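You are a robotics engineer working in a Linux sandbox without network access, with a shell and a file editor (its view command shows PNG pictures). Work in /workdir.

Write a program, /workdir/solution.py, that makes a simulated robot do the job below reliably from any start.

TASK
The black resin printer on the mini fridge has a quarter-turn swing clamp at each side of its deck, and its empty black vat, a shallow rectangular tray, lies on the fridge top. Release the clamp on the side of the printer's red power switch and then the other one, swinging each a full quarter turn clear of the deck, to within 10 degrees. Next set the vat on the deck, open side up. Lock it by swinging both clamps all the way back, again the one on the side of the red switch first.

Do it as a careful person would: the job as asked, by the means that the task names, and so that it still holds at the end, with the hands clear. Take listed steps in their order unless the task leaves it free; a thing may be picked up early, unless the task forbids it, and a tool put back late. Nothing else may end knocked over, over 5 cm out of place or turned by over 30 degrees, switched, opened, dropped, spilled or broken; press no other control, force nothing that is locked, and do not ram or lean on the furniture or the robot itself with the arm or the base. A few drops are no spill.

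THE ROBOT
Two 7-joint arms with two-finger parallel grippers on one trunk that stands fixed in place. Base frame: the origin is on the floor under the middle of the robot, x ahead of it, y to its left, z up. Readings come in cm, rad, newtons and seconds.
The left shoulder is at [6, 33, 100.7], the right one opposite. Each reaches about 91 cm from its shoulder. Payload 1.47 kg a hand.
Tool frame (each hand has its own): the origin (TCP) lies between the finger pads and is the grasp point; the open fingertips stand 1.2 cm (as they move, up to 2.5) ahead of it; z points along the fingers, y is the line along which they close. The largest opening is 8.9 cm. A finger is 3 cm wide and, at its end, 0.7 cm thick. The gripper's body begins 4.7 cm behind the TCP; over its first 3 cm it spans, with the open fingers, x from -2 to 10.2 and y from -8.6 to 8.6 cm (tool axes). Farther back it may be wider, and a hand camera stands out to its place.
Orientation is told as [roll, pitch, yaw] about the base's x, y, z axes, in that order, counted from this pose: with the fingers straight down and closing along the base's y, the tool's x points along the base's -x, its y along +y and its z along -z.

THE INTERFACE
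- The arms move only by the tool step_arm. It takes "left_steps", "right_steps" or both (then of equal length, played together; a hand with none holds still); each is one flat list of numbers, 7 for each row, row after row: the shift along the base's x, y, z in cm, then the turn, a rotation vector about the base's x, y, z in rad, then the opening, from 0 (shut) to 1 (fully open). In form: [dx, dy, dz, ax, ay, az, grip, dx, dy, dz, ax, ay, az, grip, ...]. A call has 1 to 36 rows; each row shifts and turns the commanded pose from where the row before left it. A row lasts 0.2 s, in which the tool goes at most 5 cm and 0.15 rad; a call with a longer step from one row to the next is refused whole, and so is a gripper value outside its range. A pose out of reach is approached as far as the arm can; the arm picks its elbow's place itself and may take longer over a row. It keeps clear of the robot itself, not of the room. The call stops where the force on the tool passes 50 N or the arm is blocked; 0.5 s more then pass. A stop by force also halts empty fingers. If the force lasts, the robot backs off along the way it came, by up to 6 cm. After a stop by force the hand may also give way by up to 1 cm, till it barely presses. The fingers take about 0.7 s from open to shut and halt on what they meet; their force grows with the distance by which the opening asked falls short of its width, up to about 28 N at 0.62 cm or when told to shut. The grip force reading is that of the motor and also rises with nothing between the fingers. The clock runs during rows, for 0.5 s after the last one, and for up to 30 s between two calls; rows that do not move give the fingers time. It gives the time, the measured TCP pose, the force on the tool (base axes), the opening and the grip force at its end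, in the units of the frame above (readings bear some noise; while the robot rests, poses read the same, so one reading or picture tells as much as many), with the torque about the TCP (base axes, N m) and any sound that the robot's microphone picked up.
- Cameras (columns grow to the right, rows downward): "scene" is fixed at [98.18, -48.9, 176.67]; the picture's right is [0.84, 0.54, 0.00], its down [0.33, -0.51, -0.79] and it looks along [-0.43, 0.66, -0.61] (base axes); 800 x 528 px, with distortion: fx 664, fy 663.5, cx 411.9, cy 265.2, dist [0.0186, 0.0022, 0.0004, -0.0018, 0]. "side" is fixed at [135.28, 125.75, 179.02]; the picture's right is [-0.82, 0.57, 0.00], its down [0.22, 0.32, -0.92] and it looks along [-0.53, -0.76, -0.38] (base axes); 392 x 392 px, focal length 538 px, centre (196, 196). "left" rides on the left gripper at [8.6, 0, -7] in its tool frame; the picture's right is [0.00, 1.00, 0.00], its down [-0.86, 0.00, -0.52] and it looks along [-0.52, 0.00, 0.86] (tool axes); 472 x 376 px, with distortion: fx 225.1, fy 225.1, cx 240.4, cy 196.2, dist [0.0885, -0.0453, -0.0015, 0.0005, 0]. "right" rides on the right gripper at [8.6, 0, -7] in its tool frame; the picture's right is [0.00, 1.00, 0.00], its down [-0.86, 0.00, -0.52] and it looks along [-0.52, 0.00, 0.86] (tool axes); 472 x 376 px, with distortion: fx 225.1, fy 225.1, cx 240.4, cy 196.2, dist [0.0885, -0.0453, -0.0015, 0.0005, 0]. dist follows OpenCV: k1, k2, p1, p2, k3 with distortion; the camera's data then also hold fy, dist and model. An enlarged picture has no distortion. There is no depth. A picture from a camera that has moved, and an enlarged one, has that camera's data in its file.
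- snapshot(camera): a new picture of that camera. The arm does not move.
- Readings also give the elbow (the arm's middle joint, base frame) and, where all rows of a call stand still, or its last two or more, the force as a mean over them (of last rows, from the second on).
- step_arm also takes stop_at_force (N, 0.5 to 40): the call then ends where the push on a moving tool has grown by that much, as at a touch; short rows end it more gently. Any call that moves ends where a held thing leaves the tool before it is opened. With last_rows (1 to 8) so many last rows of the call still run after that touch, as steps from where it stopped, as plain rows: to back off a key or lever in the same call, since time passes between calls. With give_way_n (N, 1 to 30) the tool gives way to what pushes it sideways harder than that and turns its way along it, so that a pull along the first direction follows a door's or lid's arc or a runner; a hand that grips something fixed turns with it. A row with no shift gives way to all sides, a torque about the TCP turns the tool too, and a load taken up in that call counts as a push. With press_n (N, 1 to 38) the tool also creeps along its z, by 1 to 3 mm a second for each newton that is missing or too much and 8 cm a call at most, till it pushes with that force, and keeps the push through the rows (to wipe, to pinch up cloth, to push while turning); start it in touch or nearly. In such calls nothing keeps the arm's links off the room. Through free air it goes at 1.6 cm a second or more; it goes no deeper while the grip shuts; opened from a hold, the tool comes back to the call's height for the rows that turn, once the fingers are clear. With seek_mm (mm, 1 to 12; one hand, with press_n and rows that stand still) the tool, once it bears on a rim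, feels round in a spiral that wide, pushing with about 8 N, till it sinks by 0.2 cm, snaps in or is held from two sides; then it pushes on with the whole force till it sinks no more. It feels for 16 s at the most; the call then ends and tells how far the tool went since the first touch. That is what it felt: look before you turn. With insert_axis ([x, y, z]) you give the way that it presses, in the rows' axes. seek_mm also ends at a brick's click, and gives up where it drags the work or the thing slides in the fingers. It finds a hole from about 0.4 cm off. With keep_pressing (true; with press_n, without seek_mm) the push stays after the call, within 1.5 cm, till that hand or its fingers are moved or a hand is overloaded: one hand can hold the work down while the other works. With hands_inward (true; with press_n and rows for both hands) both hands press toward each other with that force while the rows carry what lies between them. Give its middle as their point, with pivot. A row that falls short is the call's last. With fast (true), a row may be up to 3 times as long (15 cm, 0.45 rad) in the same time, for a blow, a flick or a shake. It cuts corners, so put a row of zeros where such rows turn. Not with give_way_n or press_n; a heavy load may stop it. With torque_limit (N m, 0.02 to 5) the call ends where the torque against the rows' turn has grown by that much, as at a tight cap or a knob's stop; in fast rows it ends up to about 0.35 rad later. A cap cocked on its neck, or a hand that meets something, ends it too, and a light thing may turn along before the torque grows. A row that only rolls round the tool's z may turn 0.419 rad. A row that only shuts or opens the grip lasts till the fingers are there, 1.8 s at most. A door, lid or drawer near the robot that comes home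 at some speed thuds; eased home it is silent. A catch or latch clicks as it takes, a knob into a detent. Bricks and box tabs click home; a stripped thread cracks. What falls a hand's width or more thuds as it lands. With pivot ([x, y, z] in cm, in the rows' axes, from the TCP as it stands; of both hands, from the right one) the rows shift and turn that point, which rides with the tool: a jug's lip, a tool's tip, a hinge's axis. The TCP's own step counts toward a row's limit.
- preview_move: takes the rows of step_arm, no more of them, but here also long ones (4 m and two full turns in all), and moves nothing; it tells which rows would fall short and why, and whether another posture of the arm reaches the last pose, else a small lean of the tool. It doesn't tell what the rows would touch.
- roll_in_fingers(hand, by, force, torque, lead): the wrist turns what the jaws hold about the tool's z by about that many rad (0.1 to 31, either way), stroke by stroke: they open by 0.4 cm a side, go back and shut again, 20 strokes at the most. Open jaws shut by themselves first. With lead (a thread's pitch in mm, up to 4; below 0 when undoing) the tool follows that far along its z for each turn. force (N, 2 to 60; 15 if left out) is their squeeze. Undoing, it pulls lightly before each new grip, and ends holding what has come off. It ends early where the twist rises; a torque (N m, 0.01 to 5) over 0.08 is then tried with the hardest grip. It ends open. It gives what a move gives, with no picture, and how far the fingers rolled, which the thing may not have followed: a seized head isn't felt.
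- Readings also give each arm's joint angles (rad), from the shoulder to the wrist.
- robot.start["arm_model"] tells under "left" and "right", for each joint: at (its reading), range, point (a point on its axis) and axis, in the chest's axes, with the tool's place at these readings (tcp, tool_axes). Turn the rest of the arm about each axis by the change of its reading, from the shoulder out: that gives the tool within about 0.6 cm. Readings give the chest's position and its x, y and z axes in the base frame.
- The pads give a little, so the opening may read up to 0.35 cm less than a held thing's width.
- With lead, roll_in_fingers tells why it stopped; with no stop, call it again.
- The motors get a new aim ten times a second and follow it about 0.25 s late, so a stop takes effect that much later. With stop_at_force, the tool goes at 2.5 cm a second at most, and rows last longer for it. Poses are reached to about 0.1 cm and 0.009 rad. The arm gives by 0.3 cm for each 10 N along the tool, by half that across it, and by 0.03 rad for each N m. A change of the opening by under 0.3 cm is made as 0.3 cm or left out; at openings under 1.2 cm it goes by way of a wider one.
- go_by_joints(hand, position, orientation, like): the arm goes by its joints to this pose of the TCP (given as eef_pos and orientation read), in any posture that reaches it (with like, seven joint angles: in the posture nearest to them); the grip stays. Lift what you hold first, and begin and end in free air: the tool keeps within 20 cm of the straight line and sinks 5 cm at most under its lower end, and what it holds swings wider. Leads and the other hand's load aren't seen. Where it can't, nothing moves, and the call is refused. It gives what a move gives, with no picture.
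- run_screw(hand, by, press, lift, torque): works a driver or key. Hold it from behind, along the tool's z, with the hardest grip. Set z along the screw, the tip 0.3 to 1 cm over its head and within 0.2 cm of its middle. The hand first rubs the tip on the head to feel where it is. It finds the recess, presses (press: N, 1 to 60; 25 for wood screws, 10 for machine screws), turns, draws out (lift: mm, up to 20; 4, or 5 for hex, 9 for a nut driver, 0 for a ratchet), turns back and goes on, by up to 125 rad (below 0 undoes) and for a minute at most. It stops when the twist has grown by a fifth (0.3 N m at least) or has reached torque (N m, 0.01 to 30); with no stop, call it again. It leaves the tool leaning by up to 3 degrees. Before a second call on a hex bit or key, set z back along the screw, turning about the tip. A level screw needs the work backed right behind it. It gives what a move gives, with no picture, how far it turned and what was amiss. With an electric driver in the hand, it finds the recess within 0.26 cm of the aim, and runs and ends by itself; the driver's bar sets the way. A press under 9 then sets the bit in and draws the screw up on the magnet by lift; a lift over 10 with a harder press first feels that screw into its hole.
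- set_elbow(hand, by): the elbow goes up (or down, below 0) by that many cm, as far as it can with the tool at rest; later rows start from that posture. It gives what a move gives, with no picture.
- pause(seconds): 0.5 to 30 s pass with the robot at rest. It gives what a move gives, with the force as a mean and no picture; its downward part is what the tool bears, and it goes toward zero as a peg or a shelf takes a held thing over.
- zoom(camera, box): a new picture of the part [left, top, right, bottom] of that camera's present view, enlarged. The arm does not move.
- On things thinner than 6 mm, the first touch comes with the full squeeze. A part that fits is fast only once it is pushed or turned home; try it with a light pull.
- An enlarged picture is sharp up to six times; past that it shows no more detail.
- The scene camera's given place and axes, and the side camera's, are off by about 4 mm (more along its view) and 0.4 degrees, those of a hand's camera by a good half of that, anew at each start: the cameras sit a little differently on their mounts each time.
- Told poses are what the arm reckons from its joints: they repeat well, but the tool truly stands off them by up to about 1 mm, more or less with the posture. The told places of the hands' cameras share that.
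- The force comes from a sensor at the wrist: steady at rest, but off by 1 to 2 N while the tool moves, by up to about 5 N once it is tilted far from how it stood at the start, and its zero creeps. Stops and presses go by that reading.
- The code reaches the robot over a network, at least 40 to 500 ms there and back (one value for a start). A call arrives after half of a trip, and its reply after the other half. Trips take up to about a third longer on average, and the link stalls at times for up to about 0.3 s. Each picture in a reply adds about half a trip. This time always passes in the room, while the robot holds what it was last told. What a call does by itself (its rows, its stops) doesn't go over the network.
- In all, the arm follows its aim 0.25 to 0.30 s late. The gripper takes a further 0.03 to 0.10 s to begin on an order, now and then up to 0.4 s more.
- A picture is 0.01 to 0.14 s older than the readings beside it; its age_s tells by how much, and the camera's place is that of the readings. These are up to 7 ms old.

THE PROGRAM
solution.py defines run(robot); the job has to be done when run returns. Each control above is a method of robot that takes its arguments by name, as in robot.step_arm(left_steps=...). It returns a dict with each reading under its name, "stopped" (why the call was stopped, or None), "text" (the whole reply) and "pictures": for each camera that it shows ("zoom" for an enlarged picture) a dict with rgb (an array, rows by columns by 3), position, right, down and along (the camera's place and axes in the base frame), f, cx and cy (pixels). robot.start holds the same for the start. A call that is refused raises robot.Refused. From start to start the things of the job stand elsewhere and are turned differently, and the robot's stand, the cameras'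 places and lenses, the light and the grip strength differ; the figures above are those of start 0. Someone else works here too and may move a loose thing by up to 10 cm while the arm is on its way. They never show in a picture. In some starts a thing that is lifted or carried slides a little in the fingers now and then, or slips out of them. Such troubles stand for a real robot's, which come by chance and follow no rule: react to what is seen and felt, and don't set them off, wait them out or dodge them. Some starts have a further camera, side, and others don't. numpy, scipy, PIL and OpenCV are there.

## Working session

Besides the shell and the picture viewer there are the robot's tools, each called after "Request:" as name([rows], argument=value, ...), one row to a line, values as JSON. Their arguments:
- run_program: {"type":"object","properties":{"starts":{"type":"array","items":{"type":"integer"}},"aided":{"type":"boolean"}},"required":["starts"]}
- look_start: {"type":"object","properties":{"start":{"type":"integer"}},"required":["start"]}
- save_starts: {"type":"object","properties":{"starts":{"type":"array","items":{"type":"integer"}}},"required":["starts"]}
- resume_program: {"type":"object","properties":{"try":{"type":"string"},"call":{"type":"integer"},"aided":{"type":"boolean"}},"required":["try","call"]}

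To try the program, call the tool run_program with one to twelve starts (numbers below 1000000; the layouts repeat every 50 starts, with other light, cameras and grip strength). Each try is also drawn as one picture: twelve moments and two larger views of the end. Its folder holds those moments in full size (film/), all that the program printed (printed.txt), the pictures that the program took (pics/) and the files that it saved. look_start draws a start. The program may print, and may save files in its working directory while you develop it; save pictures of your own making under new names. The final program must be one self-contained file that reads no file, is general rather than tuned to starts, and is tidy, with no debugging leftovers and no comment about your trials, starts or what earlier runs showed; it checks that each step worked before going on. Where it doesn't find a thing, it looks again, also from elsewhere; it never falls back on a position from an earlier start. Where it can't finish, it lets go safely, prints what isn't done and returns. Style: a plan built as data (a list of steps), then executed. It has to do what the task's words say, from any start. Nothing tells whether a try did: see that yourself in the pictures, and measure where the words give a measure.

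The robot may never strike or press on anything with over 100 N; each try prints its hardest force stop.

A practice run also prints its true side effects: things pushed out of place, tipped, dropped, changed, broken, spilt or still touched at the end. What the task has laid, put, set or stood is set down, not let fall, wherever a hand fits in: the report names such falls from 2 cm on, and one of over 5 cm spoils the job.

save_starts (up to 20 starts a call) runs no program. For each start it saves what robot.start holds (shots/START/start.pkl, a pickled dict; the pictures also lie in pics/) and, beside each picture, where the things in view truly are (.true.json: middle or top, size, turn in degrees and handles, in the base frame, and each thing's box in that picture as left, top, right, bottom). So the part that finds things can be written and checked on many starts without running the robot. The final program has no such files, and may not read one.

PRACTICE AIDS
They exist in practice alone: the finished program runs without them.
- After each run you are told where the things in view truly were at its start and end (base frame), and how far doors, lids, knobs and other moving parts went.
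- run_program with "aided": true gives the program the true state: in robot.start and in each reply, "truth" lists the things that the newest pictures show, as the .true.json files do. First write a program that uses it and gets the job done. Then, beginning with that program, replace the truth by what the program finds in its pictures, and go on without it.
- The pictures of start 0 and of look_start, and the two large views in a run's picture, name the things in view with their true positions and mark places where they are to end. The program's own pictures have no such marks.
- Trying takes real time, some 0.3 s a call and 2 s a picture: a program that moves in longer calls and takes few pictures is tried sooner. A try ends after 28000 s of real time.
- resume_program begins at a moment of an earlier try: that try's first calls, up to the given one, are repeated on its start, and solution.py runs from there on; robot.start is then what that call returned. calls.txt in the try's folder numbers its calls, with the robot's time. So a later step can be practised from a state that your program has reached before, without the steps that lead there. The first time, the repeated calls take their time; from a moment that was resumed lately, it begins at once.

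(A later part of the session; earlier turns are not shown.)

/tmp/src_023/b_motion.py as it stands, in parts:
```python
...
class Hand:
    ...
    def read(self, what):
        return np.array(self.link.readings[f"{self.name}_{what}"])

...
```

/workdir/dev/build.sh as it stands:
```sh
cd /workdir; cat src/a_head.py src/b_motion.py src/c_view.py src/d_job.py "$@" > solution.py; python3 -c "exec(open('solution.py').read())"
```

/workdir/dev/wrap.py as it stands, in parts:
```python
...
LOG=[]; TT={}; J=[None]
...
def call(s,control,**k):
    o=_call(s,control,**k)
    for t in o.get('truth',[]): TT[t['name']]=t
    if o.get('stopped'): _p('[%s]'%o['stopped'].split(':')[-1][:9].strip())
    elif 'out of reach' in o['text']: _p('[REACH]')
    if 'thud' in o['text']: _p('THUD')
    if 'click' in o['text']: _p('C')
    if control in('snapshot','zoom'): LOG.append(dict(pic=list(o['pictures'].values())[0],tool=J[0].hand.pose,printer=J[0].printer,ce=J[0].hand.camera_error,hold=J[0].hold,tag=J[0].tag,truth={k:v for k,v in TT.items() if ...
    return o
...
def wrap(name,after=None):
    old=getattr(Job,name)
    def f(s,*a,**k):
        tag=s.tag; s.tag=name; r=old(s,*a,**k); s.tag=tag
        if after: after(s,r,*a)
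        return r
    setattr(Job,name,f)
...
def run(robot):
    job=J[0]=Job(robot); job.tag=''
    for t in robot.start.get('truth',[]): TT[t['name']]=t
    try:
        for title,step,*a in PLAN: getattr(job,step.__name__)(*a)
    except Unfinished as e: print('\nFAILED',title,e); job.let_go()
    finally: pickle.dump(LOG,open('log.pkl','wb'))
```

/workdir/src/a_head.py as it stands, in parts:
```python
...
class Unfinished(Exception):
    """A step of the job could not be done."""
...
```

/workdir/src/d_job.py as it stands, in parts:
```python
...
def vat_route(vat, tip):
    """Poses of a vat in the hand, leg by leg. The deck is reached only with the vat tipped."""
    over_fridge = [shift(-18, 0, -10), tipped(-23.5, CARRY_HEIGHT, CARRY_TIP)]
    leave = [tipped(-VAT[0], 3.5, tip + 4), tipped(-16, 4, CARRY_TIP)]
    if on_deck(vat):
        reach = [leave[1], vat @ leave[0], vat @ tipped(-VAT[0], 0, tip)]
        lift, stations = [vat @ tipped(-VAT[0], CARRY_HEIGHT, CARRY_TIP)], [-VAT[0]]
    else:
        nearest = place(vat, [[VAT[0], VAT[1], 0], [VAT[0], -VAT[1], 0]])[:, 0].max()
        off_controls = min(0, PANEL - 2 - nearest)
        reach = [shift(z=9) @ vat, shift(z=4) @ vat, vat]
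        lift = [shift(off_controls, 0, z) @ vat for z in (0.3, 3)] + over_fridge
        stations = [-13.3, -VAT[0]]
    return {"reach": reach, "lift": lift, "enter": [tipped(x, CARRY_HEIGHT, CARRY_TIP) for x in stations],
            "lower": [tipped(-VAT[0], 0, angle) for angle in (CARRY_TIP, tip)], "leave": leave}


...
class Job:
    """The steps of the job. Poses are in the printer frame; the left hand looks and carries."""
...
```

Request:
run_program(starts=[16,17,18,20,21,23,25,26,28], aided=true)

```text
start 16: the program ran to its end; ended at 396 s after 202 calls; force stops 0; side effects: none; picture: runs/024_start16/film.png
truly, at the start (base frame, cm): left vat clamp middle [69.6, 11.6, 110.8], turned to 0.0 degrees (shut 0.0, open 90.0); right vat clamp middle [69.2, -7.2, 110.8], turned to 0.0 degrees (shut 0.0, open 90.0); resin vat middle [51.8, 1.4, 91.5], turned 87.0 degrees; resin printer deck top [69.4, 2.2, 106.6], turned -91.0 degrees; spider figure middle [48.8, -37.4, 116.2], turned -92.0 degrees; wolf figure middle [48.4, -54.4, 116.7], turned -105.0 degrees; tree figure middle [59.8, -35.6, 118.6], turned -75.0 degrees; tower figure middle [59.6, -44.1, 118.4], turned -80.0 degrees; spider figure middle [59.7, -41.6, 140.2], turned -81.0 degrees; wolf figure middle [60.9, -29.6, 140.7], turned -121.0 degrees; tower figure middle [59.5, -52.6, 118.4], turned -108.0 degrees; golem figure middle [48.8, -37.4, 94.0], turned -91.0 degrees; dragon figure middle [48.6, -45.9, 94.5], turned -92.0 degrees; dragon figure middle [48.4, -54.4, 94.5], turned -91.0 degrees; spider figure middle [59.8, -35.6, 93.8], turned -83.0 degrees; wolf figure middle [59.7, -44.1, 94.6], turned -90.0 degrees
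truly, at the end (base frame, cm): left vat clamp middle [69.5, 11.6, 110.8], turned to 0.0 degrees (shut 0.0, open 90.0); right vat clamp middle [69.2, -7.2, 110.8], turned to 0.0 degrees (shut 0.0, open 90.0); resin vat middle [69.5, 2.1, 108.1], turned 89.0 degrees; resin printer deck top [69.4, 2.2, 106.6], turned -91.0 degrees; resin printer print key middle [60.0, -2.6, 101.0], slid to -0.0 (shut 0.0, open 0.3); spider figure middle [48.8, -37.4, 116.2], turned -92.0 degrees; resin printer home key middle [60.0, -2.6, 97.5], slid to -0.0 (shut 0.0, open 0.3); resin printer tank clean key middle [60.0, -2.6, 94.0], slid to -0.0 (shut 0.0, open 0.3); resin printer build plate middle [71.1, 2.2, 126.9], slid to 0.26 (shut 0.0, open 17.6); resin printer plate knob middle [69.6, 2.2, 131.4], turned to 0.0 degrees (shut 0.0, open 120.0); resin printer middle [71.6, 2.2, 111.2], turned -91.0 degrees; wolf figure middle [48.4, -54.4, 116.7], turned -105.0 degrees; tree figure middle [59.8, -35.6, 118.6], turned -75.0 degrees; tower figure middle [59.6, -44.1, 118.4], turned -80.0 degrees; spider figure middle [59.7, -41.6, 140.2], turned -81.0 degrees; wolf figure middle [60.9, -29.6, 140.7], turned -121.0 degrees
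truly, parts that move: left vat clamp turns from 0 (shut) to 90 (open) degrees: 0 at the start, 0 to 90 on the way, 0 at the end; right vat clamp turns from 0 (shut) to 90 (open) degrees: 0 at the start, 0 to 90 on the way, 0 at the end; resin printer plate knob turns from 0 (shut) to 120 (open) degrees: 0 at the start, 0 to 0 on the way, 0 at the end; resin printer build plate slides from 0 (shut) to 176 (open) mm: 0.9 at the start, 0.9 to 2.6 on the way, 2.6 at the end; resin printer power switch turns from -12 (shut) to 12 (open) degrees: -12 at the start, -12 to -12 on the way, -12 at the end; resin printer print key slides from 0 (shut) to 3 (open) mm: -0 at the start, -0 to -0 on the way, -0 at the end; resin printer home key slides from 0 (shut) to 3 (open) mm: -0 at the start, -0 to -0 on the way, -0 at the end; resin printer tank clean key slides from 0 (shut) to 3 (open) mm: -0 at the start, -0 to -0 on the way, -0 at the end
P 0.02,-0.01 cam -0.1,0.2,-0.2 
S1 ('l', 5, 62) w2.40 90 w1.36 feel True 90 
S-1 ('l', -32, 7) w2.35 77 90 w1.36 feel True 89 
fridge -17.5,-1.1 -2 c0.52 e -0.1,-0.1,0 FAULT stale take False tip4 c0.05 
fridge -17.5,-1.1 -2 c0.52 e -0.1,0,0 take True tip4 c0.52 <0,0,0 c0.44 h1.4> <0,0,0 c0.45 h1.4> <0,0,0 c0.37 h1.4> bring True [the forc] <0,0,0 c0.41 h0.2> 
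deck -0.16,-0.06,-0.03 y-0.1 t0.1 c0.46 e 0,0,0 
S1 ('l', 62, 5) 32 11 w2.40 home 5 w2.40 C home 0 
S-1 ('l', 7, -32) 59 24 C 0 w2.40 home 0

start 17: the program ran to its end; ended at 397 s after 192 calls; force stops 0; side effects: none; picture: runs/024_start17/film.png
truly, at the start (base frame, cm): left vat clamp middle [61.1, 19.6, 110.8], turned to 0.0 degrees (shut 0.0, open 90.0); right vat clamp middle [62.8, 0.8, 110.8], turned to 0.0 degrees (shut 0.0, open 90.0); resin vat middle [42.1, 15.8, 91.5], turned 106.0 degrees; resin printer deck top [61.9, 10.2, 106.6], turned -85.0 degrees; spider figure middle [45.7, -31.4, 116.2], turned -85.0 degrees; wolf figure middle [46.5, -39.9, 116.7], turned -59.0 degrees; wolf figure middle [47.2, -48.3, 116.7], turned -99.0 degrees; tree figure middle [56.5, -28.4, 118.6], turned -69.0 degrees; tower figure middle [57.3, -36.9, 118.4], turned -73.0 degrees; tower figure middle [58.0, -45.4, 118.4], turned -102.0 degrees; robot figure middle [48.0, -56.8, 117.0], turned -80.0 degrees; spider figure middle [57.0, -34.4, 140.2], turned -75.0 degrees; wolf figure middle [57.0, -22.4, 140.7], turned -115.0 degrees; golem figure middle [45.7, -31.4, 94.0], turned -85.0 degrees; dragon figure middle [46.5, -39.9, 94.5], turned -85.0 degrees; dragon figure middle [47.2, -48.3, 94.5], turned -85.0 degrees
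truly, at the end (base frame, cm): left vat clamp middle [61.1, 19.6, 110.8], turned to 0.0 degrees (shut 0.0, open 90.0); right vat clamp middle [62.8, 0.8, 110.8], turned to 0.0 degrees (shut 0.0, open 90.0); resin vat middle [62.1, 10.1, 108.1], turned 95.0 degrees; resin printer deck top [61.9, 10.2, 106.6], turned -85.0 degrees; spider figure middle [45.7, -31.4, 116.2], turned -85.0 degrees; wolf figure middle [46.5, -39.9, 116.7], turned -59.0 degrees; resin printer print key middle [53.1, 4.4, 101.0], slid to -0.0 (shut 0.0, open 0.3); resin printer home key middle [53.1, 4.4, 97.5], slid to -0.0 (shut 0.0, open 0.3); wolf figure middle [47.2, -48.3, 116.7], turned -99.0 degrees; resin printer tank clean key middle [53.1, 4.4, 94.0], slid to -0.0 (shut 0.0, open 0.3); tree figure middle [56.5, -28.4, 118.6], turned -69.0 degrees; resin printer build plate middle [63.7, 10.3, 126.9], slid to 0.26 (shut 0.0, open 17.6); tower figure middle [57.3, -36.9, 118.4], turned -73.0 degrees; resin printer plate knob middle [62.1, 10.2, 131.4], turned to 0.0 degrees (shut 0.0, open 120.0); resin printer middle [64.1, 10.4, 111.2], turned -85.0 degrees; resin printer power switch middle [52.1, 15.4, 94.1], turned to -12.0 degrees (shut -12.0, open 12.0)
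truly, parts that move: left vat clamp turns from 0 (shut) to 90 (open) degrees: 0 at the start, 0 to 90 on the way, 0 at the end; right vat clamp turns from 0 (shut) to 90 (open) degrees: 0 at the start, 0 to 90 on the way, 0 at the end; resin printer plate knob turns from 0 (shut) to 120 (open) degrees: 0 at the start, 0 to 0 on the way, 0 at the end; resin printer build plate slides from 0 (shut) to 176 (open) mm: 0.9 at the start, 0.9 to 2.6 on the way, 2.6 at the end; resin printer print key slides from 0 (shut) to 3 (open) mm: -0 at the start, -0 to -0 on the way, -0 at the end; resin printer power switch turns from -12 (shut) to 12 (open) degrees: -12 at the start, -12 to -12 on the way, -12 at the end; resin printer home key slides from 0 (shut) to 3 (open) mm: -0 at the start, -0 to -0 on the way, -0 at the end; resin printer tank clean key slides from 0 (shut) to 3 (open) mm: -0 at the start, -0 to -0 on the way, -0 at the end
P -0.06,-0.02 cam 0,0,-0.4 
S1 ('l', 5, 62) w2.40 90 w1.34 feel True 90 
S-1 ('l', -32, 7) w2.37 77 90 w1.34 feel True 90 
fridge -19.3,7.3 11 c0.39 e 0,0,0 take True tip4 c0.44 <0,0,0 c0.41 h1.4> <0,0,0 c0.45 h1.4> <0,0,0 c0.46 h1.4> bring True FAULT y [the forc] <0,0,0 c0.45 h0.4> 
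deck -0.04,-0.04,-0.04 y-0.2 t0.6 c0.48 e -0.1,-0.1,0 
S1 ('l', 47, -10) 45 11 w2.40 C home 0 
S-1 ('l', 7, -32) 58 23 C 0 w2.40 home 0

start 18: the program ran to its end; ended at 432 s after 200 calls; force stops 0; side effects: none; picture: runs/024_start18/film.png
truly, at the start (base frame, cm): left vat clamp middle [72.9, 9.6, 110.8], turned to 0.0 degrees (shut 0.0, open 90.0); right vat clamp middle [71.3, -9.1, 110.8], turned to 0.0 degrees (shut 0.0, open 90.0); resin vat middle [54.9, 2.6, 91.5], turned -92.0 degrees; resin printer deck top [72.1, 0.2, 106.6], turned -95.0 degrees; spider figure middle [48.9, -37.9, 116.2], turned -95.0 degrees; wolf figure middle [47.4, -54.9, 116.7], turned -109.0 degrees; tree figure middle [60.0, -36.9, 118.6], turned -79.0 degrees; tower figure middle [59.3, -45.3, 118.4], turned -83.0 degrees; spider figure middle [59.5, -42.9, 140.2], turned -85.0 degrees; wolf figure middle [61.5, -31.0, 140.7], turned -125.0 degrees; golem figure middle [48.9, -37.9, 94.0], turned -95.0 degrees; robot figure middle [46.7, -63.3, 117.0], turned -90.0 degrees; dragon figure middle [48.2, -46.4, 94.5], turned -95.0 degrees; mushroom figure middle [57.8, -62.3, 117.5], turned -96.0 degrees; dragon figure middle [47.4, -54.9, 94.5], turned -95.0 degrees; spider figure middle [60.0, -36.9, 93.8], turned -86.0 degrees
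truly, at the end (base frame, cm): left vat clamp middle [72.8, 9.6, 110.8], turned to 0.0 degrees (shut 0.0, open 90.0); right vat clamp middle [71.3, -9.2, 110.8], turned to 0.0 degrees (shut 0.0, open 90.0); resin vat middle [72.2, 0.1, 108.1], turned -95.0 degrees; resin printer deck top [72.0, 0.2, 106.6], turned -95.0 degrees; resin printer print key middle [62.4, -4.0, 101.0], slid to -0.0 (shut 0.0, open 0.3); spider figure middle [48.9, -37.9, 116.2], turned -95.0 degrees; resin printer home key middle [62.4, -4.0, 97.5], slid to -0.0 (shut 0.0, open 0.3); resin printer tank clean key middle [62.4, -4.0, 94.0], slid to -0.0 (shut 0.0, open 0.3); resin printer build plate middle [73.8, 0.1, 126.9], slid to 0.27 (shut 0.0, open 17.6); resin printer plate knob middle [72.2, 0.2, 131.4], turned to 0.0 degrees (shut 0.0, open 120.0); resin printer middle [74.2, 0.0, 111.2], turned -95.0 degrees; wolf figure middle [47.4, -54.9, 116.7], turned -109.0 degrees; tree figure middle [60.0, -36.9, 118.6], turned -79.0 degrees; resin printer power switch middle [63.2, 7.0, 94.1], turned to -12.0 degrees (shut -12.0, open 12.0); tower figure middle [59.3, -45.3, 118.4], turned -83.0 degrees; spider figure middle [59.5, -42.9, 140.2], turned -85.0 degrees
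truly, parts that move: left vat clamp turns from 0 (shut) to 90 (open) degrees: 0 at the start, 0 to 90 on the way, 0 at the end; right vat clamp turns from 0 (shut) to 90 (open) degrees: 0 at the start, 0 to 90 on the way, 0 at the end; resin printer plate knob turns from 0 (shut) to 120 (open) degrees: 0 at the start, 0 to 0 on the way, 0 at the end; resin printer build plate slides from 0 (shut) to 176 (open) mm: 0.9 at the start, 0.9 to 2.7 on the way, 2.7 at the end; resin printer print key slides from 0 (shut) to 3 (open) mm: -0 at the start, -0 to -0 on the way, -0 at the end; resin printer power switch turns from -12 (shut) to 12 (open) degrees: -12 at the start, -12 to -12 on the way, -12 at the end; resin printer home key slides from 0 (shut) to 3 (open) mm: -0 at the start, -0 to -0 on the way, -0 at the end; resin printer tank clean key slides from 0 (shut) to 3 (open) mm: -0 at the start, -0 to -0 on the way, -0 at the end
P 0.07,0.12 cam 0,0.1,-0.2 
S1 ('l', 5, 62) w2.41 90 w1.36 feel True 90 
S-1 ('l', -32, 7) w2.35 76 90 w1.36 feel True 89 
fridge -17.2,0.9 3 c0.45 e -0.1,0,0 take False tip4 c0.25 
fridge -17.2,1 3 c0.44 e -0.1,-0.1,0 take True tip4 c0.43 <0,0,0 c0.35 h1.4> <0,0.4,0 c0.47 h1.8> <0,0.4,0 c0.37 h1.4> bring True FAULT front [the forc] <0,0.4,0 c0.36 h0.8> 
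deck -0.95,0.1,0.37 y0.9 t1.4 c0.48 e 0,0,-0.1 take True tip4 c0.47 <0,0.3,0 c0.42 h2.2> <0,0.3,0 c0.40 h1.4> bring True [the forc] <0,0.3,0 c0.43 h0.3> 
deck -0.1,0.17,0.18 y0.3 t0.4 c0.47 e 0,-0.1,-0.2 
S1 ('l', 62, 5) 33 C 0 w2.41 home 0 
S-1 ('l', 7, -32) 58 9N 23 C 0 w2.41 home 0

start 20: the program ran to its end; ended at 387 s after 212 calls; force stops 1, the hardest at 62 N; side effects: none; picture: runs/024_start20/film.png
truly, at the start (base frame, cm): left vat clamp middle [64.4, 19.3, 110.8], turned to 0.0 degrees (shut 0.0, open 90.0); right vat clamp middle [65.5, 0.6, 110.8], turned to 0.0 degrees (shut 0.0, open 90.0); resin vat middle [45.3, 14.8, 91.5], turned -109.0 degrees; resin printer deck top [65.0, 9.9, 106.6], turned -86.0 degrees; spider figure middle [47.7, -31.2, 116.2], turned -87.0 degrees; wolf figure middle [48.2, -39.7, 116.7], turned -61.0 degrees; tree figure middle [58.5, -28.5, 118.6], turned -70.0 degrees; tower figure middle [59.0, -37.0, 118.4], turned -75.0 degrees; robot figure middle [49.2, -56.7, 117.0], turned -82.0 degrees; tower figure middle [59.6, -45.5, 118.4], turned -103.0 degrees; spider figure middle [58.9, -34.5, 140.2], turned -76.0 degrees; golem figure middle [47.7, -31.2, 94.0], turned -86.0 degrees; wolf figure middle [59.2, -22.5, 140.7], turned -116.0 degrees; dragon figure middle [48.2, -39.7, 94.5], turned -87.0 degrees; dragon figure middle [48.7, -48.2, 94.5], turned -87.0 degrees; spider figure middle [58.5, -28.5, 93.8], turned -78.0 degrees
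truly, at the end (base frame, cm): left vat clamp middle [64.4, 19.3, 110.8], turned to 0.0 degrees (shut 0.0, open 90.0); right vat clamp middle [65.5, 0.6, 110.8], turned to 0.0 degrees (shut 0.0, open 90.0); resin vat middle [65.1, 9.9, 108.1], turned -87.0 degrees; resin printer deck top [65.0, 9.9, 106.6], turned -86.0 degrees; spider figure middle [47.7, -31.2, 116.2], turned -87.0 degrees; resin printer print key middle [56.0, 4.4, 101.0], slid to -0.0 (shut 0.0, open 0.3); wolf figure middle [48.2, -39.7, 116.7], turned -61.0 degrees; resin printer home key middle [56.0, 4.4, 97.5], slid to -0.0 (shut 0.0, open 0.3); resin printer tank clean key middle [56.0, 4.4, 94.0], slid to -0.0 (shut 0.0, open 0.3); resin printer build plate middle [66.7, 10.0, 126.9], slid to 0.24 (shut 0.0, open 17.6); resin printer plate knob middle [65.2, 9.9, 131.4], turned to 0.0 degrees (shut 0.0, open 120.0); tree figure middle [58.5, -28.5, 118.6], turned -70.0 degrees; resin printer middle [67.2, 10.1, 111.2], turned -86.0 degrees; tower figure middle [59.0, -37.0, 118.4], turned -75.0 degrees; resin printer power switch middle [55.3, 15.3, 94.1], turned to -12.0 degrees (shut -12.0, open 12.0); robot figure middle [49.2, -56.7, 117.0], turned -82.0 degrees
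truly, parts that move: left vat clamp turns from 0 (shut) to 90 (open) degrees: 0 at the start, 0 to 90 on the way, 0 at the end; right vat clamp turns from 0 (shut) to 90 (open) degrees: 0 at the start, 0 to 90 on the way, 0 at the end; resin printer plate knob turns from 0 (shut) to 120 (open) degrees: 0 at the start, 0 to 0 on the way, 0 at the end; resin printer build plate slides from 0 (shut) to 176 (open) mm: 0.9 at the start, 0.9 to 2.4 on the way, 2.4 at the end; resin printer print key slides from 0 (shut) to 3 (open) mm: -0 at the start, -0 to -0 on the way, -0 at the end; resin printer power switch turns from -12 (shut) to 12 (open) degrees: -12 at the start, -12 to -12 on the way, -12 at the end; resin printer home key slides from 0 (shut) to 3 (open) mm: -0 at the start, -0 to -0 on the way, -0 at the end; resin printer tank clean key slides from 0 (shut) to 3 (open) mm: -0 at the start, -0 to -0 on the way, -0 at the end
P 0.05,-0.04 cam 0.2,-0.1,-0.3 
S1 ('l', 5, 62) w2.39 90 w1.37 feel True 90 
S-1 ('l', -32, 7) w2.36 77 90 w1.37 feel True 89 [the forc] 
fridge -19.3,6 -23 c0.47 e 0,0,0 take True tip4 c0.60 <0,0,0 c0.35 h1.4> <0,0,0 c0.46 h1.4> <0,0,0 c0.39 h1.4> bring True FAULT back [the forc] <0,0,0 c0.40 h0.0> 
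deck 0.58,0.02,0.18 y-0.3 t3.2 c0.42 e 0,0,0.1 take True tip4 c0.47 <0,0,0 c0.39 h1.3> <0,0,0 c0.38 h1.4> bring True [the forc] <0,0,0 c0.42 h0.0> 
deck -0.14,0.15,0.02 y0.0 t0.4 c0.47 e 0,-0.1,0 
S1 ('l', 62, 5) 35 6 w2.39 C home 0 
S-1 ('l', 7, -32) 58 23 C 0 w2.39 home 0

start 21: the program ran to its end; ended at 379 s after 193 calls; force stops 0; side effects: none; picture: runs/024_start21/film.png
truly, at the start (base frame, cm): left vat clamp middle [76.2, 12.8, 110.8], turned to 0.0 degrees (shut 0.0, open 90.0); right vat clamp middle [76.3, -6.0, 110.8], turned to 0.0 degrees (shut 0.0, open 90.0); resin vat middle [59.4, 8.1, 91.5], turned -85.0 degrees; resin printer deck top [76.2, 3.4, 106.6], turned -89.0 degrees; spider figure middle [56.8, -36.8, 116.2], turned -90.0 degrees; wolf figure middle [56.9, -45.3, 116.7], turned -64.0 degrees; wolf figure middle [57.0, -53.8, 116.7], turned -103.0 degrees; golem figure middle [56.8, -36.8, 94.0], turned -89.0 degrees; robot figure middle [57.0, -62.3, 117.0], turned -85.0 degrees; dragon figure middle [56.9, -45.3, 94.5], turned -90.0 degrees; spider figure middle [67.8, -40.7, 140.2], turned -79.0 degrees; wolf figure middle [68.7, -28.7, 140.7], turned -119.0 degrees; dragon figure middle [57.0, -53.8, 94.5], turned -90.0 degrees
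truly, at the end (base frame, cm): left vat clamp middle [76.1, 12.7, 110.8], turned to 0.0 degrees (shut 0.0, open 90.0); right vat clamp middle [76.3, -6.1, 110.8], turned to 0.0 degrees (shut 0.0, open 90.0); resin vat middle [76.4, 3.2, 108.1], turned -89.0 degrees; resin printer deck top [76.2, 3.3, 106.6], turned -89.0 degrees; resin printer print key middle [67.0, -1.8, 101.0], slid to -0.0 (shut 0.0, open 0.3); resin printer home key middle [67.0, -1.8, 97.5], slid to -0.0 (shut 0.0, open 0.3); resin printer tank clean key middle [67.0, -1.8, 94.0], slid to -0.0 (shut 0.0, open 0.3); resin printer build plate middle [78.0, 3.4, 127.0], slid to 0.22 (shut 0.0, open 17.6); spider figure middle [56.8, -36.8, 116.2], turned -90.0 degrees; resin printer plate knob middle [76.4, 3.3, 131.4], turned to 0.0 degrees (shut 0.0, open 120.0); resin printer middle [78.4, 3.4, 111.2], turned -89.0 degrees; wolf figure middle [56.9, -45.3, 116.7], turned -64.0 degrees; resin printer power switch middle [66.8, 9.2, 94.1], turned to -12.0 degrees (shut -12.0, open 12.0); wolf figure middle [57.0, -53.8, 116.7], turned -103.0 degrees; wolf figure middle [68.7, -28.7, 140.7], turned -119.0 degrees; spider figure middle [67.8, -34.7, 93.8], turned -81.0 degrees
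truly, parts that move: left vat clamp turns from 0 (shut) to 90 (open) degrees: 0 at the start, 0 to 90 on the way, 0 at the end; right vat clamp turns from 0 (shut) to 90 (open) degrees: 0 at the start, 0 to 90 on the way, 0 at the end; resin printer plate knob turns from 0 (shut) to 120 (open) degrees: 0 at the start, 0 to 0 on the way, 0 at the end; resin printer build plate slides from 0 (shut) to 176 (open) mm: 0.9 at the start, 0.9 to 2.2 on the way, 2.2 at the end; resin printer print key slides from 0 (shut) to 3 (open) mm: -0 at the start, -0 to -0 on the way, -0 at the end; resin printer power switch turns from -12 (shut) to 12 (open) degrees: -12 at the start, -12 to -12 on the way, -12 at the end; resin printer home key slides from 0 (shut) to 3 (open) mm: -0 at the start, -0 to -0 on the way, -0 at the end; resin printer tank clean key slides from 0 (shut) to 3 (open) mm: -0 at the start, -0 to -0 on the way, -0 at the end
P 0.01,0.14 cam 0.2,0.3,-0.3 
S1 ('l', 5, 62) w2.40 90 w1.36 feel True 90 
S-1 ('l', -32, 7) w2.36 77 90 w1.36 feel True 90 
fridge -16.8,5 4 c0.49 e 0,0,0 take True tip4 c0.46 FAULT open <0,0,0 c0.32 h1.4> <0,0,0 c0.45 h1.4> bring True THUD LOST 
deck None 
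fridge -17,0.9 10 c0.48 e 0,0,0 take True tip4 c0.43 <0,0,0 c0.34 h1.4> <0,0,0 c0.42 h1.4> <0,0,0 c0.43 h1.4> bring True [the forc] <0,0,0 c0.41 h0.0> 
deck -0.15,-0.04,0.09 y0.2 t0.1 c0.45 e 0.1,0,-0.1 
S1 ('l', 62, 5) 34 4 w2.40 C home 0 
S-1 ('l', 7, -32) 58 23 C 0 w2.40 home 0

start 23: the program ran to its end; ended at 423 s after 204 calls; force stops 0; side effects: none; picture: runs/024_start23/film.png
truly, at the start (base frame, cm): left vat clamp middle [70.8, 14.7, 110.8], turned to 0.0 degrees (shut 0.0, open 90.0); right vat clamp middle [71.0, -4.1, 110.8], turned to 0.0 degrees (shut 0.0, open 90.0); resin vat middle [53.0, 12.4, 91.5], turned -94.0 degrees; resin printer deck top [70.9, 5.3, 106.6], turned -89.0 degrees; spider figure middle [51.5, -34.9, 116.2], turned -90.0 degrees; wolf figure middle [51.6, -43.4, 116.7], turned -64.0 degrees; tree figure middle [62.5, -32.8, 118.6], turned -73.0 degrees; tower figure middle [62.6, -41.3, 118.4], turned -78.0 degrees; robot figure middle [51.8, -60.4, 117.0], turned -84.0 degrees; tower figure middle [62.7, -49.8, 118.4], turned -106.0 degrees; golem figure middle [51.5, -34.9, 94.0], turned -89.0 degrees; wolf figure middle [63.4, -26.8, 140.7], turned -119.0 degrees; dragon figure middle [51.6, -43.4, 94.5], turned -90.0 degrees; dragon figure middle [51.7, -51.9, 94.5], turned -89.0 degrees; spider figure middle [62.5, -32.8, 93.8], turned -81.0 degrees; wolf figure middle [62.6, -41.3, 94.6], turned -88.0 degrees
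truly, at the end (base frame, cm): left vat clamp middle [70.8, 14.7, 110.8], turned to 0.0 degrees (shut 0.0, open 90.0); right vat clamp middle [71.0, -4.1, 110.8], turned to 0.0 degrees (shut 0.0, open 90.0); resin vat middle [70.9, 5.2, 108.1], turned -90.0 degrees; resin printer deck top [70.9, 5.3, 106.6], turned -89.0 degrees; resin printer print key middle [61.6, 0.2, 101.0], slid to -0.0 (shut 0.0, open 0.3); resin printer home key middle [61.6, 0.2, 97.5], slid to -0.0 (shut 0.0, open 0.3); spider figure middle [51.5, -34.9, 116.2], turned -90.0 degrees; wolf figure middle [51.6, -43.4, 116.7], turned -64.0 degrees; resin printer tank clean key middle [61.6, 0.2, 94.0], slid to -0.0 (shut 0.0, open 0.3); resin printer build plate middle [72.6, 5.3, 126.9], slid to 0.24 (shut 0.0, open 17.6); resin printer plate knob middle [71.1, 5.3, 131.4], turned to 0.0 degrees (shut 0.0, open 120.0); resin printer middle [73.1, 5.3, 111.2], turned -89.0 degrees; tree figure middle [62.5, -32.8, 118.6], turned -73.0 degrees; resin printer power switch middle [61.4, 11.2, 94.1], turned to -12.0 degrees (shut -12.0, open 12.0); tower figure middle [62.6, -41.3, 118.4], turned -78.0 degrees; wolf figure middle [63.4, -26.8, 140.7], turned -119.0 degrees
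truly, parts that move: left vat clamp turns from 0 (shut) to 90 (open) degrees: 0 at the start, 0 to 90 on the way, 0 at the end; right vat clamp turns from 0 (shut) to 90 (open) degrees: 0 at the start, 0 to 90 on the way, 0 at the end; resin printer plate knob turns from 0 (shut) to 120 (open) degrees: 0 at the start, 0 to 0 on the way, 0 at the end; resin printer build plate slides from 0 (shut) to 176 (open) mm: 0.9 at the start, 0.9 to 2.4 on the way, 2.4 at the end; resin printer print key slides from 0 (shut) to 3 (open) mm: -0 at the start, -0 to -0 on the way, -0 at the end; resin printer power switch turns from -12 (shut) to 12 (open) degrees: -12 at the start, -12 to -12 on the way, -12 at the end; resin printer home key slides from 0 (shut) to 3 (open) mm: -0 at the start, -0 to -0 on the way, -0 at the end; resin printer tank clean key slides from 0 (shut) to 3 (open) mm: -0 at the start, -0 to -0 on the way, -0 at the end
P 0.01,0.05 cam 0.2,0,-0.2 
S1 ('l', 5, 62) w2.41 90 w1.36 feel True 90 
S-1 ('l', -32, 7) w2.35 78 90 w1.36 feel True 90 
fridge -17.8,7.4 -4 c0.37 e 0,0,0 FAULT shuntL [the forc] 
fridge -19.3,6 0 c0.38 e 0.3,0,0 take True tip4 c0.39 <0,0,0 c0.37 h1.4> <0,0,0 c0.47 h1.4> <0,0,0 c0.46 h1.4> bring True [the forc] <0,0,0 c0.46 h0.0> 
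deck -0.16,0.2,0.08 y-0.3 t0.8 c0.45 e 0.1,0,-0.1 
S1 ('l', 62, 5) 32 C 0 w2.41 home 0 
S-1 ('l', 7, -32) 58 23 11 w2.41 C home 0

start 25: the program ran to its end; ended at 424 s after 230 calls; force stops 0; side effects: none; picture: runs/024_start25/film.png
truly, at the start (base frame, cm): left vat clamp middle [66.1, 13.0, 110.8], turned to 0.0 degrees (shut 0.0, open 90.0); right vat clamp middle [67.1, -5.8, 110.8], turned to 0.0 degrees (shut 0.0, open 90.0); resin vat middle [47.4, -4.5, 91.5], turned 89.0 degrees; resin printer deck top [66.6, 3.6, 106.6], turned -87.0 degrees; spider figure middle [48.8, -37.4, 116.2], turned -88.0 degrees; tree figure middle [59.7, -34.8, 118.6], turned -71.0 degrees; wolf figure middle [49.7, -54.4, 116.7], turned -101.0 degrees; tower figure middle [60.2, -43.3, 118.4], turned -76.0 degrees; wolf figure middle [60.4, -28.8, 140.7], turned -117.0 degrees; spider figure middle [60.0, -40.8, 140.2], turned -77.0 degrees; golem figure middle [48.8, -37.4, 94.0], turned -87.0 degrees; robot figure middle [50.1, -62.9, 117.0], turned -82.0 degrees; dragon figure middle [49.3, -45.9, 94.5], turned -87.0 degrees; spider figure middle [59.7, -34.8, 93.8], turned -79.0 degrees; dragon figure middle [49.7, -54.4, 94.5], turned -87.0 degrees; wolf figure middle [60.2, -43.3, 94.6], turned -86.0 degrees
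truly, at the end (base frame, cm): left vat clamp middle [66.1, 13.0, 110.8], turned to 0.0 degrees (shut 0.0, open 90.0); right vat clamp middle [67.1, -5.8, 110.8], turned to 0.0 degrees (shut 0.0, open 90.0); resin vat middle [66.7, 3.5, 108.1], turned 93.0 degrees; resin printer deck top [66.6, 3.6, 106.6], turned -87.0 degrees; resin printer print key middle [57.6, -1.9, 101.0], slid to -0.0 (shut 0.0, open 0.3); spider figure middle [48.8, -37.4, 116.2], turned -88.0 degrees; resin printer home key middle [57.6, -1.9, 97.5], slid to -0.0 (shut 0.0, open 0.3); wolf figure middle [49.3, -45.9, 116.7], turned -61.0 degrees; resin printer tank clean key middle [57.6, -1.9, 94.0], slid to -0.0 (shut 0.0, open 0.3); resin printer build plate middle [68.3, 3.7, 126.9], slid to 0.25 (shut 0.0, open 17.6); resin printer plate knob middle [66.8, 3.6, 131.4], turned to 0.0 degrees (shut 0.0, open 120.0); resin printer middle [68.8, 3.7, 111.2], turned -87.0 degrees; tree figure middle [59.7, -34.8, 118.6], turned -71.0 degrees; resin printer power switch middle [56.9, 9.1, 94.1], turned to -12.0 degrees (shut -12.0, open 12.0); wolf figure middle [49.7, -54.4, 116.7], turned -101.0 degrees; wolf figure middle [60.4, -28.8, 140.7], turned -117.0 degrees
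truly, parts that move: left vat clamp turns from 0 (shut) to 90 (open) degrees: 0 at the start, 0 to 90 on the way, 0 at the end; right vat clamp turns from 0 (shut) to 90 (open) degrees: 0 at the start, 0 to 90 on the way, 0 at the end; resin printer plate knob turns from 0 (shut) to 120 (open) degrees: 0 at the start, 0 to 0 on the way, 0 at the end; resin printer build plate slides from 0 (shut) to 176 (open) mm: 0.9 at the start, 0.9 to 2.5 on the way, 2.5 at the end; resin printer print key slides from 0 (shut) to 3 (open) mm: -0 at the start, -0 to -0 on the way, -0 at the end; resin printer power switch turns from -12 (shut) to 12 (open) degrees: -12 at the start, -12 to -12 on the way, -12 at the end; resin printer home key slides from 0 (shut) to 3 (open) mm: -0 at the start, -0 to -0 on the way, -0 at the end; resin printer tank clean key slides from 0 (shut) to 3 (open) mm: -0 at the start, -0 to -0 on the way, -0 at the end
P -0.12,0.05 cam 0.1,0.1,0.6 
S1 ('l', 5, 62) w2.41 90 w1.36 feel True 90 
S-1 ('l', -32, 7) w2.35 76 90 w1.36 feel True 90 
fridge -19.6,-7 -4 c0.38 e -0.1,0,0 FAULT shuntR [the forc] 
fridge -19,5.1 -4 c0.41 e 0,0,0 take True tip4 c0.30 <0,0,0 c0.37 h1.4> <0,0,0 c0.52 h1.4> <0,0,0 c0.42 h1.4> bring True [the forc] <0,0,0 c0.42 h0.7> [the forc] <0,0,0 c0.42 h0.7> [the forc] <0,0,0 c0.41 h0.8> [the forc] <0,0,0 c0.40 h0.7> 
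deck -0.06,0.02,0.09 y-0.2 t0.6 c0.44 e 0,0,-0.1 
S1 ('l', 62, 5) 35 10 w2.41 home 1 C w2.41 home 0 
S-1 ('l', 7, -32) 59 24 7 w2.35 C home 0

start 26: the program ran to its end; ended at 403 s after 227 calls; force stops 0; side effects: none; picture: runs/024_start26/film.png
truly, at the start (base frame, cm): left vat clamp middle [75.4, 8.9, 110.8], turned to 0.0 degrees (shut 0.0, open 90.0); right vat clamp middle [75.5, -9.9, 110.8], turned to 0.0 degrees (shut 0.0, open 90.0); resin vat middle [56.2, -3.1, 91.5], turned -100.0 degrees; resin printer deck top [75.5, -0.5, 106.6], turned -90.0 degrees; spider figure middle [55.9, -40.6, 116.2], turned -90.0 degrees; wolf figure middle [56.0, -49.1, 116.7], turned -64.0 degrees; wolf figure middle [56.0, -57.6, 116.7], turned -104.0 degrees; tree figure middle [66.9, -38.5, 118.6], turned -73.0 degrees; tower figure middle [66.9, -47.0, 118.4], turned -78.0 degrees; golem figure middle [55.9, -40.6, 94.0], turned -90.0 degrees; wolf figure middle [67.9, -32.5, 140.7], turned -120.0 degrees; spider figure middle [66.9, -44.5, 140.2], turned -80.0 degrees; dragon figure middle [56.0, -49.1, 94.5], turned -90.0 degrees; robot figure middle [56.1, -66.1, 117.0], turned -85.0 degrees; dragon figure middle [56.0, -57.6, 94.5], turned -90.0 degrees
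truly, at the end (base frame, cm): left vat clamp middle [75.4, 8.9, 110.8], turned to 0.0 degrees (shut 0.0, open 90.0); right vat clamp middle [75.5, -9.9, 110.8], turned to 0.0 degrees (shut 0.0, open 90.0); resin vat middle [75.5, -0.6, 108.1], turned -90.0 degrees; resin printer deck top [75.4, -0.5, 106.6], turned -90.0 degrees; resin printer print key middle [66.2, -5.5, 101.0], slid to -0.0 (shut 0.0, open 0.3); resin printer build plate middle [77.2, -0.5, 126.9], slid to 0.24 (shut 0.0, open 17.6); spider figure middle [55.9, -40.6, 116.2], turned -90.0 degrees; resin printer plate knob middle [75.6, -0.5, 131.4], turned to 0.0 degrees (shut 0.0, open 120.0); resin printer middle [77.6, -0.5, 111.2], turned -90.0 degrees; tree figure middle [66.9, -38.5, 118.6], turned -73.0 degrees; resin printer power switch middle [66.1, 5.5, 94.1], turned to -12.0 degrees (shut -12.0, open 12.0); wolf figure middle [56.0, -49.1, 116.7], turned -64.0 degrees; wolf figure middle [67.9, -32.5, 140.7], turned -120.0 degrees; wolf figure middle [56.0, -57.6, 116.7], turned -104.0 degrees; spider figure middle [66.9, -38.5, 93.8], turned -81.0 degrees; golem figure middle [55.9, -40.6, 94.0], turned -90.0 degrees
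truly, parts that move: left vat clamp turns from 0 (shut) to 90 (open) degrees: 0 at the start, 0 to 90 on the way, 0 at the end; right vat clamp turns from 0 (shut) to 90 (open) degrees: 0 at the start, 0 to 90 on the way, 0 at the end; resin printer plate knob turns from 0 (shut) to 120 (open) degrees: 0 at the start, 0 to 0 on the way, 0 at the end; resin printer build plate slides from 0 (shut) to 176 (open) mm: 0.9 at the start, 0.9 to 2.4 on the way, 2.4 at the end; resin printer print key slides from 0 (shut) to 3 (open) mm: -0 at the start, -0 to -0 on the way, -0 at the end; resin printer power switch turns from -12 (shut) to 12 (open) degrees: -12 at the start, -12 to -12 on the way, -12 at the end; resin printer home key slides from 0 (shut) to 3 (open) mm: -0 at the start, -0 to -0 on the way, -0 at the end; resin printer tank clean key slides from 0 (shut) to 3 (open) mm: -0 at the start, -0 to -0 on the way, -0 at the end
P 0.09,0 cam 0.1,0.2,-0.1 
S1 ('l', 5, 62) w2.40 90 w1.36 feel True 90 
S-1 ('l', -32, 7) w2.35 78 90 w1.36 feel True 89 
fridge -19.3,-2.6 -10 c0.42 e 0.1,0,0 take False tip4 c0.27 
fridge -19.3,-2.5 -10 c0.43 e 0.1,0,0 take True tip4 c0.28 FAULT putback <0,0,0 c0.34 h1.4> <0,0,0 c0.45 h1.4> <0,0,0 c0.39 h1.4> bring True [the forc] PUTBACK 
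fridge -17.9,0 -0 c0.36 e 0,-0.1,0 take True tip4 c0.31 <0,0,0 c0.32 h1.4> <0,0,0 c0.43 h1.4> <0,0,0 c0.39 h1.4> bring True [the forc] <0,0,0 c0.41 h-0.0> 
deck -0.13,-0.04,0.03 y0.1 t0.3 c0.48 e 0,-0.1,0 
S1 ('l', 62, 5) 39 10 w2.40 home 4 w2.40 C home 0 
S-1 ('l', 7, -32) 58 24 C 0 w2.40 home 0

start 28: the program ran to its end; ended at 207 s after 108 calls; force stops 0; side effects: none; picture: runs/024_start28/film.png
truly, at the start (base frame, cm): left vat clamp middle [78.3, 8.6, 110.8], turned to 0.0 degrees (shut 0.0, open 90.0); right vat clamp middle [78.9, -10.2, 110.8], turned to 0.0 degrees (shut 0.0, open 90.0); resin vat middle [59.1, -7.2, 91.5], turned 108.0 degrees; resin printer deck top [78.6, -0.8, 106.6], turned -88.0 degrees
truly, at the end (base frame, cm): left vat clamp middle [78.1, 8.8, 110.8], turned to 90.0 degrees (shut 0.0, open 90.0); right vat clamp middle [78.7, -10.4, 110.8], turned to 89.7 degrees (shut 0.0, open 90.0); resin vat middle [60.7, -1.3, 91.5], turned 92.0 degrees; resin printer deck top [78.6, -0.8, 106.6], turned -88.0 degrees; resin printer home key middle [69.5, -6.1, 97.5], slid to -0.0 (shut 0.0, open 0.3); resin printer tank clean key middle [69.5, -6.1, 94.0], slid to -0.0 (shut 0.0, open 0.3); resin printer power switch middle [69.1, 4.9, 94.1], turned to -12.0 degrees (shut -12.0, open 12.0); resin printer print key middle [69.5, -6.1, 101.0], slid to -0.0 (shut 0.0, open 0.3); resin printer middle [80.8, -0.7, 111.2], turned -88.0 degrees; golem figure middle [60.1, -41.4, 94.0], turned -88.0 degrees; resin printer build plate middle [80.4, -0.7, 127.0], slid to 0.15 (shut 0.0, open 17.6); spider figure middle [71.1, -39.0, 93.8], turned -80.0 degrees; resin printer cord middle [91.9, 14.1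, 91.8]
truly, parts that move: left vat clamp turns from 0 (shut) to 90 (open) degrees: 0 at the start, 0 to 90 on the way, 90 at the end; right vat clamp turns from 0 (shut) to 90 (open) degrees: 0 at the start, 0 to 90 on the way, 89.7 at the end; resin printer plate knob turns from 0 (shut) to 120 (open) degrees: 0 at the start, 0 to 0 on the way, 0 at the end; resin printer power switch turns from -12 (shut) to 12 (open) degrees: -12 at the start, -12 to -12 on the way, -12 at the end; resin printer build plate slides from 0 (shut) to 176 (open) mm: 0.9 at the start, 0.9 to 1.5 on the way, 1.5 at the end; resin printer print key slides from 0 (shut) to 3 (open) mm: -0 at the start, -0 to -0 on the way, -0 at the end; resin printer home key slides from 0 (shut) to 3 (open) mm: -0 at the start, -0 to -0 on the way, -0 at the end; resin printer tank clean key slides from 0 (shut) to 3 (open) mm: -0 at the start, -0 to -0 on the way, -0 at the end
P -0.04,0.06 cam 0,0.1,0 
S1 ('l', 5, 62) w2.39 90 w1.37 feel True 90 
S-1 ('l', -32, 7) w2.36 77 90 w1.37 feel True 90 
fridge -19.9,-5.8 16 c0.48 e 0.1,0,0 take True tip12 c0.38 <0,0,0 c0.34 h1.4> <0,0,0 c0.43 h1.4> <0,0,0 c0.38 h1.4> bring True FAULT stop 
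FAILED set the vat on the deck test
[the forc] PUTBACK
```

```bash
cd /workdir && sed -n 52,90p runs/024_start20/calls.txt | tr '\n' ';'; ls runs/024_start20/film; echo; sed -n 76,135p runs/024_start25/calls.txt | tr '\n' ';'; python3 -c "
import pickle
L=pickle.load(open('runs/024_start25/log.pkl','rb'))
for l in L[5:]: V=l['truth'].get('resin vat'); print(l['tag'], V['centre'],V['yaw'],V['tilt'],V['foot_top_z'])
"
```

```text
52 90.0 s go_by_joints;53 91.4 s go_by_joints;54 92.8 s go_by_joints;55 94.2 s go_by_joints;56 95.8 s go_by_joints;57 97.2 s go_by_joints;58 98.4 s go_by_joints;59 99.8 s go_by_joints;60 101.0 s go_by_joints;61 104.3 s step_arm;62 107.0 s step_arm;63 108.8 s step_arm;64 110.5 s step_arm;65 112.0 s step_arm;66 113.7 s step_arm;67 116.4 s step_arm;68 117.9 s step_arm;69 120.6 s step_arm;70 122.3 s step_arm;71 125.0 s step_arm;72 126.7 s step_arm;73 129.4 s step_arm;74 131.1 s step_arm;75 133.8 s step_arm;76 135.7 s step_arm;77 137.2 s step_arm;78 138.7 s step_arm;79 140.4 s step_arm;80 141.9 s step_arm;81 143.4 s step_arm;82 146.3 s step_arm;83 148.4 s go_by_joints;84 149.6 s go_by_joints;85 151.6 s go_by_joints;86 154.0 s go_by_joints;87 155.9 s go_by_joints;88 157.3 s go_by_joints;89 158.8 s go_by_joints;90 160.9 s go_by_joints;00_0s.png
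01_24s.png
02_41s.png
03_69s.png
04_93s.png
05_110s.png
06_142s.png
07_170s.png
08_215s.png
09_266s.png
10_313s.png
11_387s.png

76 135.8 s go_by_joints;77 138.0 s go_by_joints;78 140.0 s go_by_joints;79 141.4 s go_by_joints;80 142.7 s go_by_joints;81 144.5 s step_arm;82 144.8 s snapshot;83 149.1 s go_by_joints;84 150.4 s go_by_joints;85 150.7 s zoom;86 154.2 s go_by_joints;87 155.7 s go_by_joints;88 157.3 s go_by_joints;89 158.7 s go_by_joints;90 160.2 s go_by_joints;91 161.7 s go_by_joints;92 163.2 s go_by_joints;93 164.6 s go_by_joints;94 166.2 s go_by_joints;95 167.8 s go_by_joints;96 169.2 s go_by_joints;97 170.7 s go_by_joints;98 172.1 s go_by_joints;99 173.6 s go_by_joints;100 175.6 s step_arm;101 178.8 s step_arm;102 180.5 s step_arm;103 188.5 s step_arm;104 190.2 s step_arm;105 191.5 s step_arm;106 193.4 s step_arm;107 194.8 s step_arm;108 196.3 s step_arm;109 198.5 s step_arm;110 200.3 s go_by_joints;111 201.9 s go_by_joints;112 203.5 s go_by_joints;113 205.0 s go_by_joints;114 206.5 s go_by_joints;115 208.0 s go_by_joints;116 209.5 s go_by_joints;117 211.1 s go_by_joints;118 212.5 s go_by_joints;119 214.0 s go_by_joints;120 215.5 s go_by_joints;121 217.1 s go_by_joints;122 217.3 s snapshot;123 221.6 s go_by_joints;124 223.8 s go_by_joints;125 225.3 s go_by_joints;126 227.0 s go_by_joints;127 229.3 s go_by_joints;128 230.8 s go_by_joints;129 231.0 s zoom;130 234.2 s go_by_joints;131 235.6 s go_by_joints;132 237.6 s step_arm;133 237.8 s snapshot;134 241.4 s step_arm;135 243.1 s step_arm;seek_on_fridge [47.4, -4.5, 91.5] 89.0 0 [90.0, 93.0]
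seek_on_fridge [47.4, 7.6, 91.5] 89.0 0 [90.0, 93.0]
seek_on_fridge [47.4, 7.6, 91.5] 89.0 0 [90.0, 93.0]
take_vat [47.4, 7.6, 91.5] 89.0 0 [90.0, 93.0]
follow_vat [48.5, 2.5, 110.6] 93.0 11 [108.0, 113.3]
follow_vat [58.7, 3.2, 110.2] 92.0 12 [107.2, 113.1]
follow_vat [66.2, 3.6, 110.2] 92.0 12 [107.3, 113.1]
follow_vat [66.2, 3.6, 109.5] 92.0 12 [106.6, 112.4]
follow_vat [66.4, 3.7, 109.5] 92.0 12 [106.6, 112.4]
follow_vat [66.4, 3.2, 109.5] 92.0 12 [106.6, 112.4]
follow_vat [66.4, 3.5, 109.5] 92.0 12 [106.6, 112.4]
seek_on_deck [66.6, 3.6, 108.1] 93.0 0 [106.6, 109.6]
```

```bash
cd /workdir && sed -i 's/stations = \[-13.3, -VAT\[0\]\]/stations = [-11, -VAT[0]]/' src/d_job.py && python3 - <<'E'
s=open('/workdir/dev/wrap.py').read()
s=s.replace("    for t in o.get('truth',[]): TT[t['name']]=t\n    if o.get('stopped')","    for t in o.get('truth',[]): TT[t['name']]=t\n    CALLS.append((control,{a:b for a,b in k.items() if 'steps' not in a},{a:b for a,b in o.items() if a not in('pictures','truth')},J[0].printer))\n    if o.get('stopped')")
s=s.replace("LOG=[];","LOG=[]; CALLS=[];").replace("finally: pickle.dump(LOG,open('log.pkl','wb'))","finally: pickle.dump(LOG,open('log.pkl','wb')); pickle.dump(CALLS,open('calls.pkl','wb'))")
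open('/workdir/dev/wrap.py','w').write(s)
E
cat > dev/short.py <<'E'
def move_vat(s,*a): raise Unfinished('enough')
Job.move_vat=move_vat
Job.let_go=lambda s:None
E
sh dev/build.sh dev/wrap.py dev/short.py
```

```text
(no output)
```

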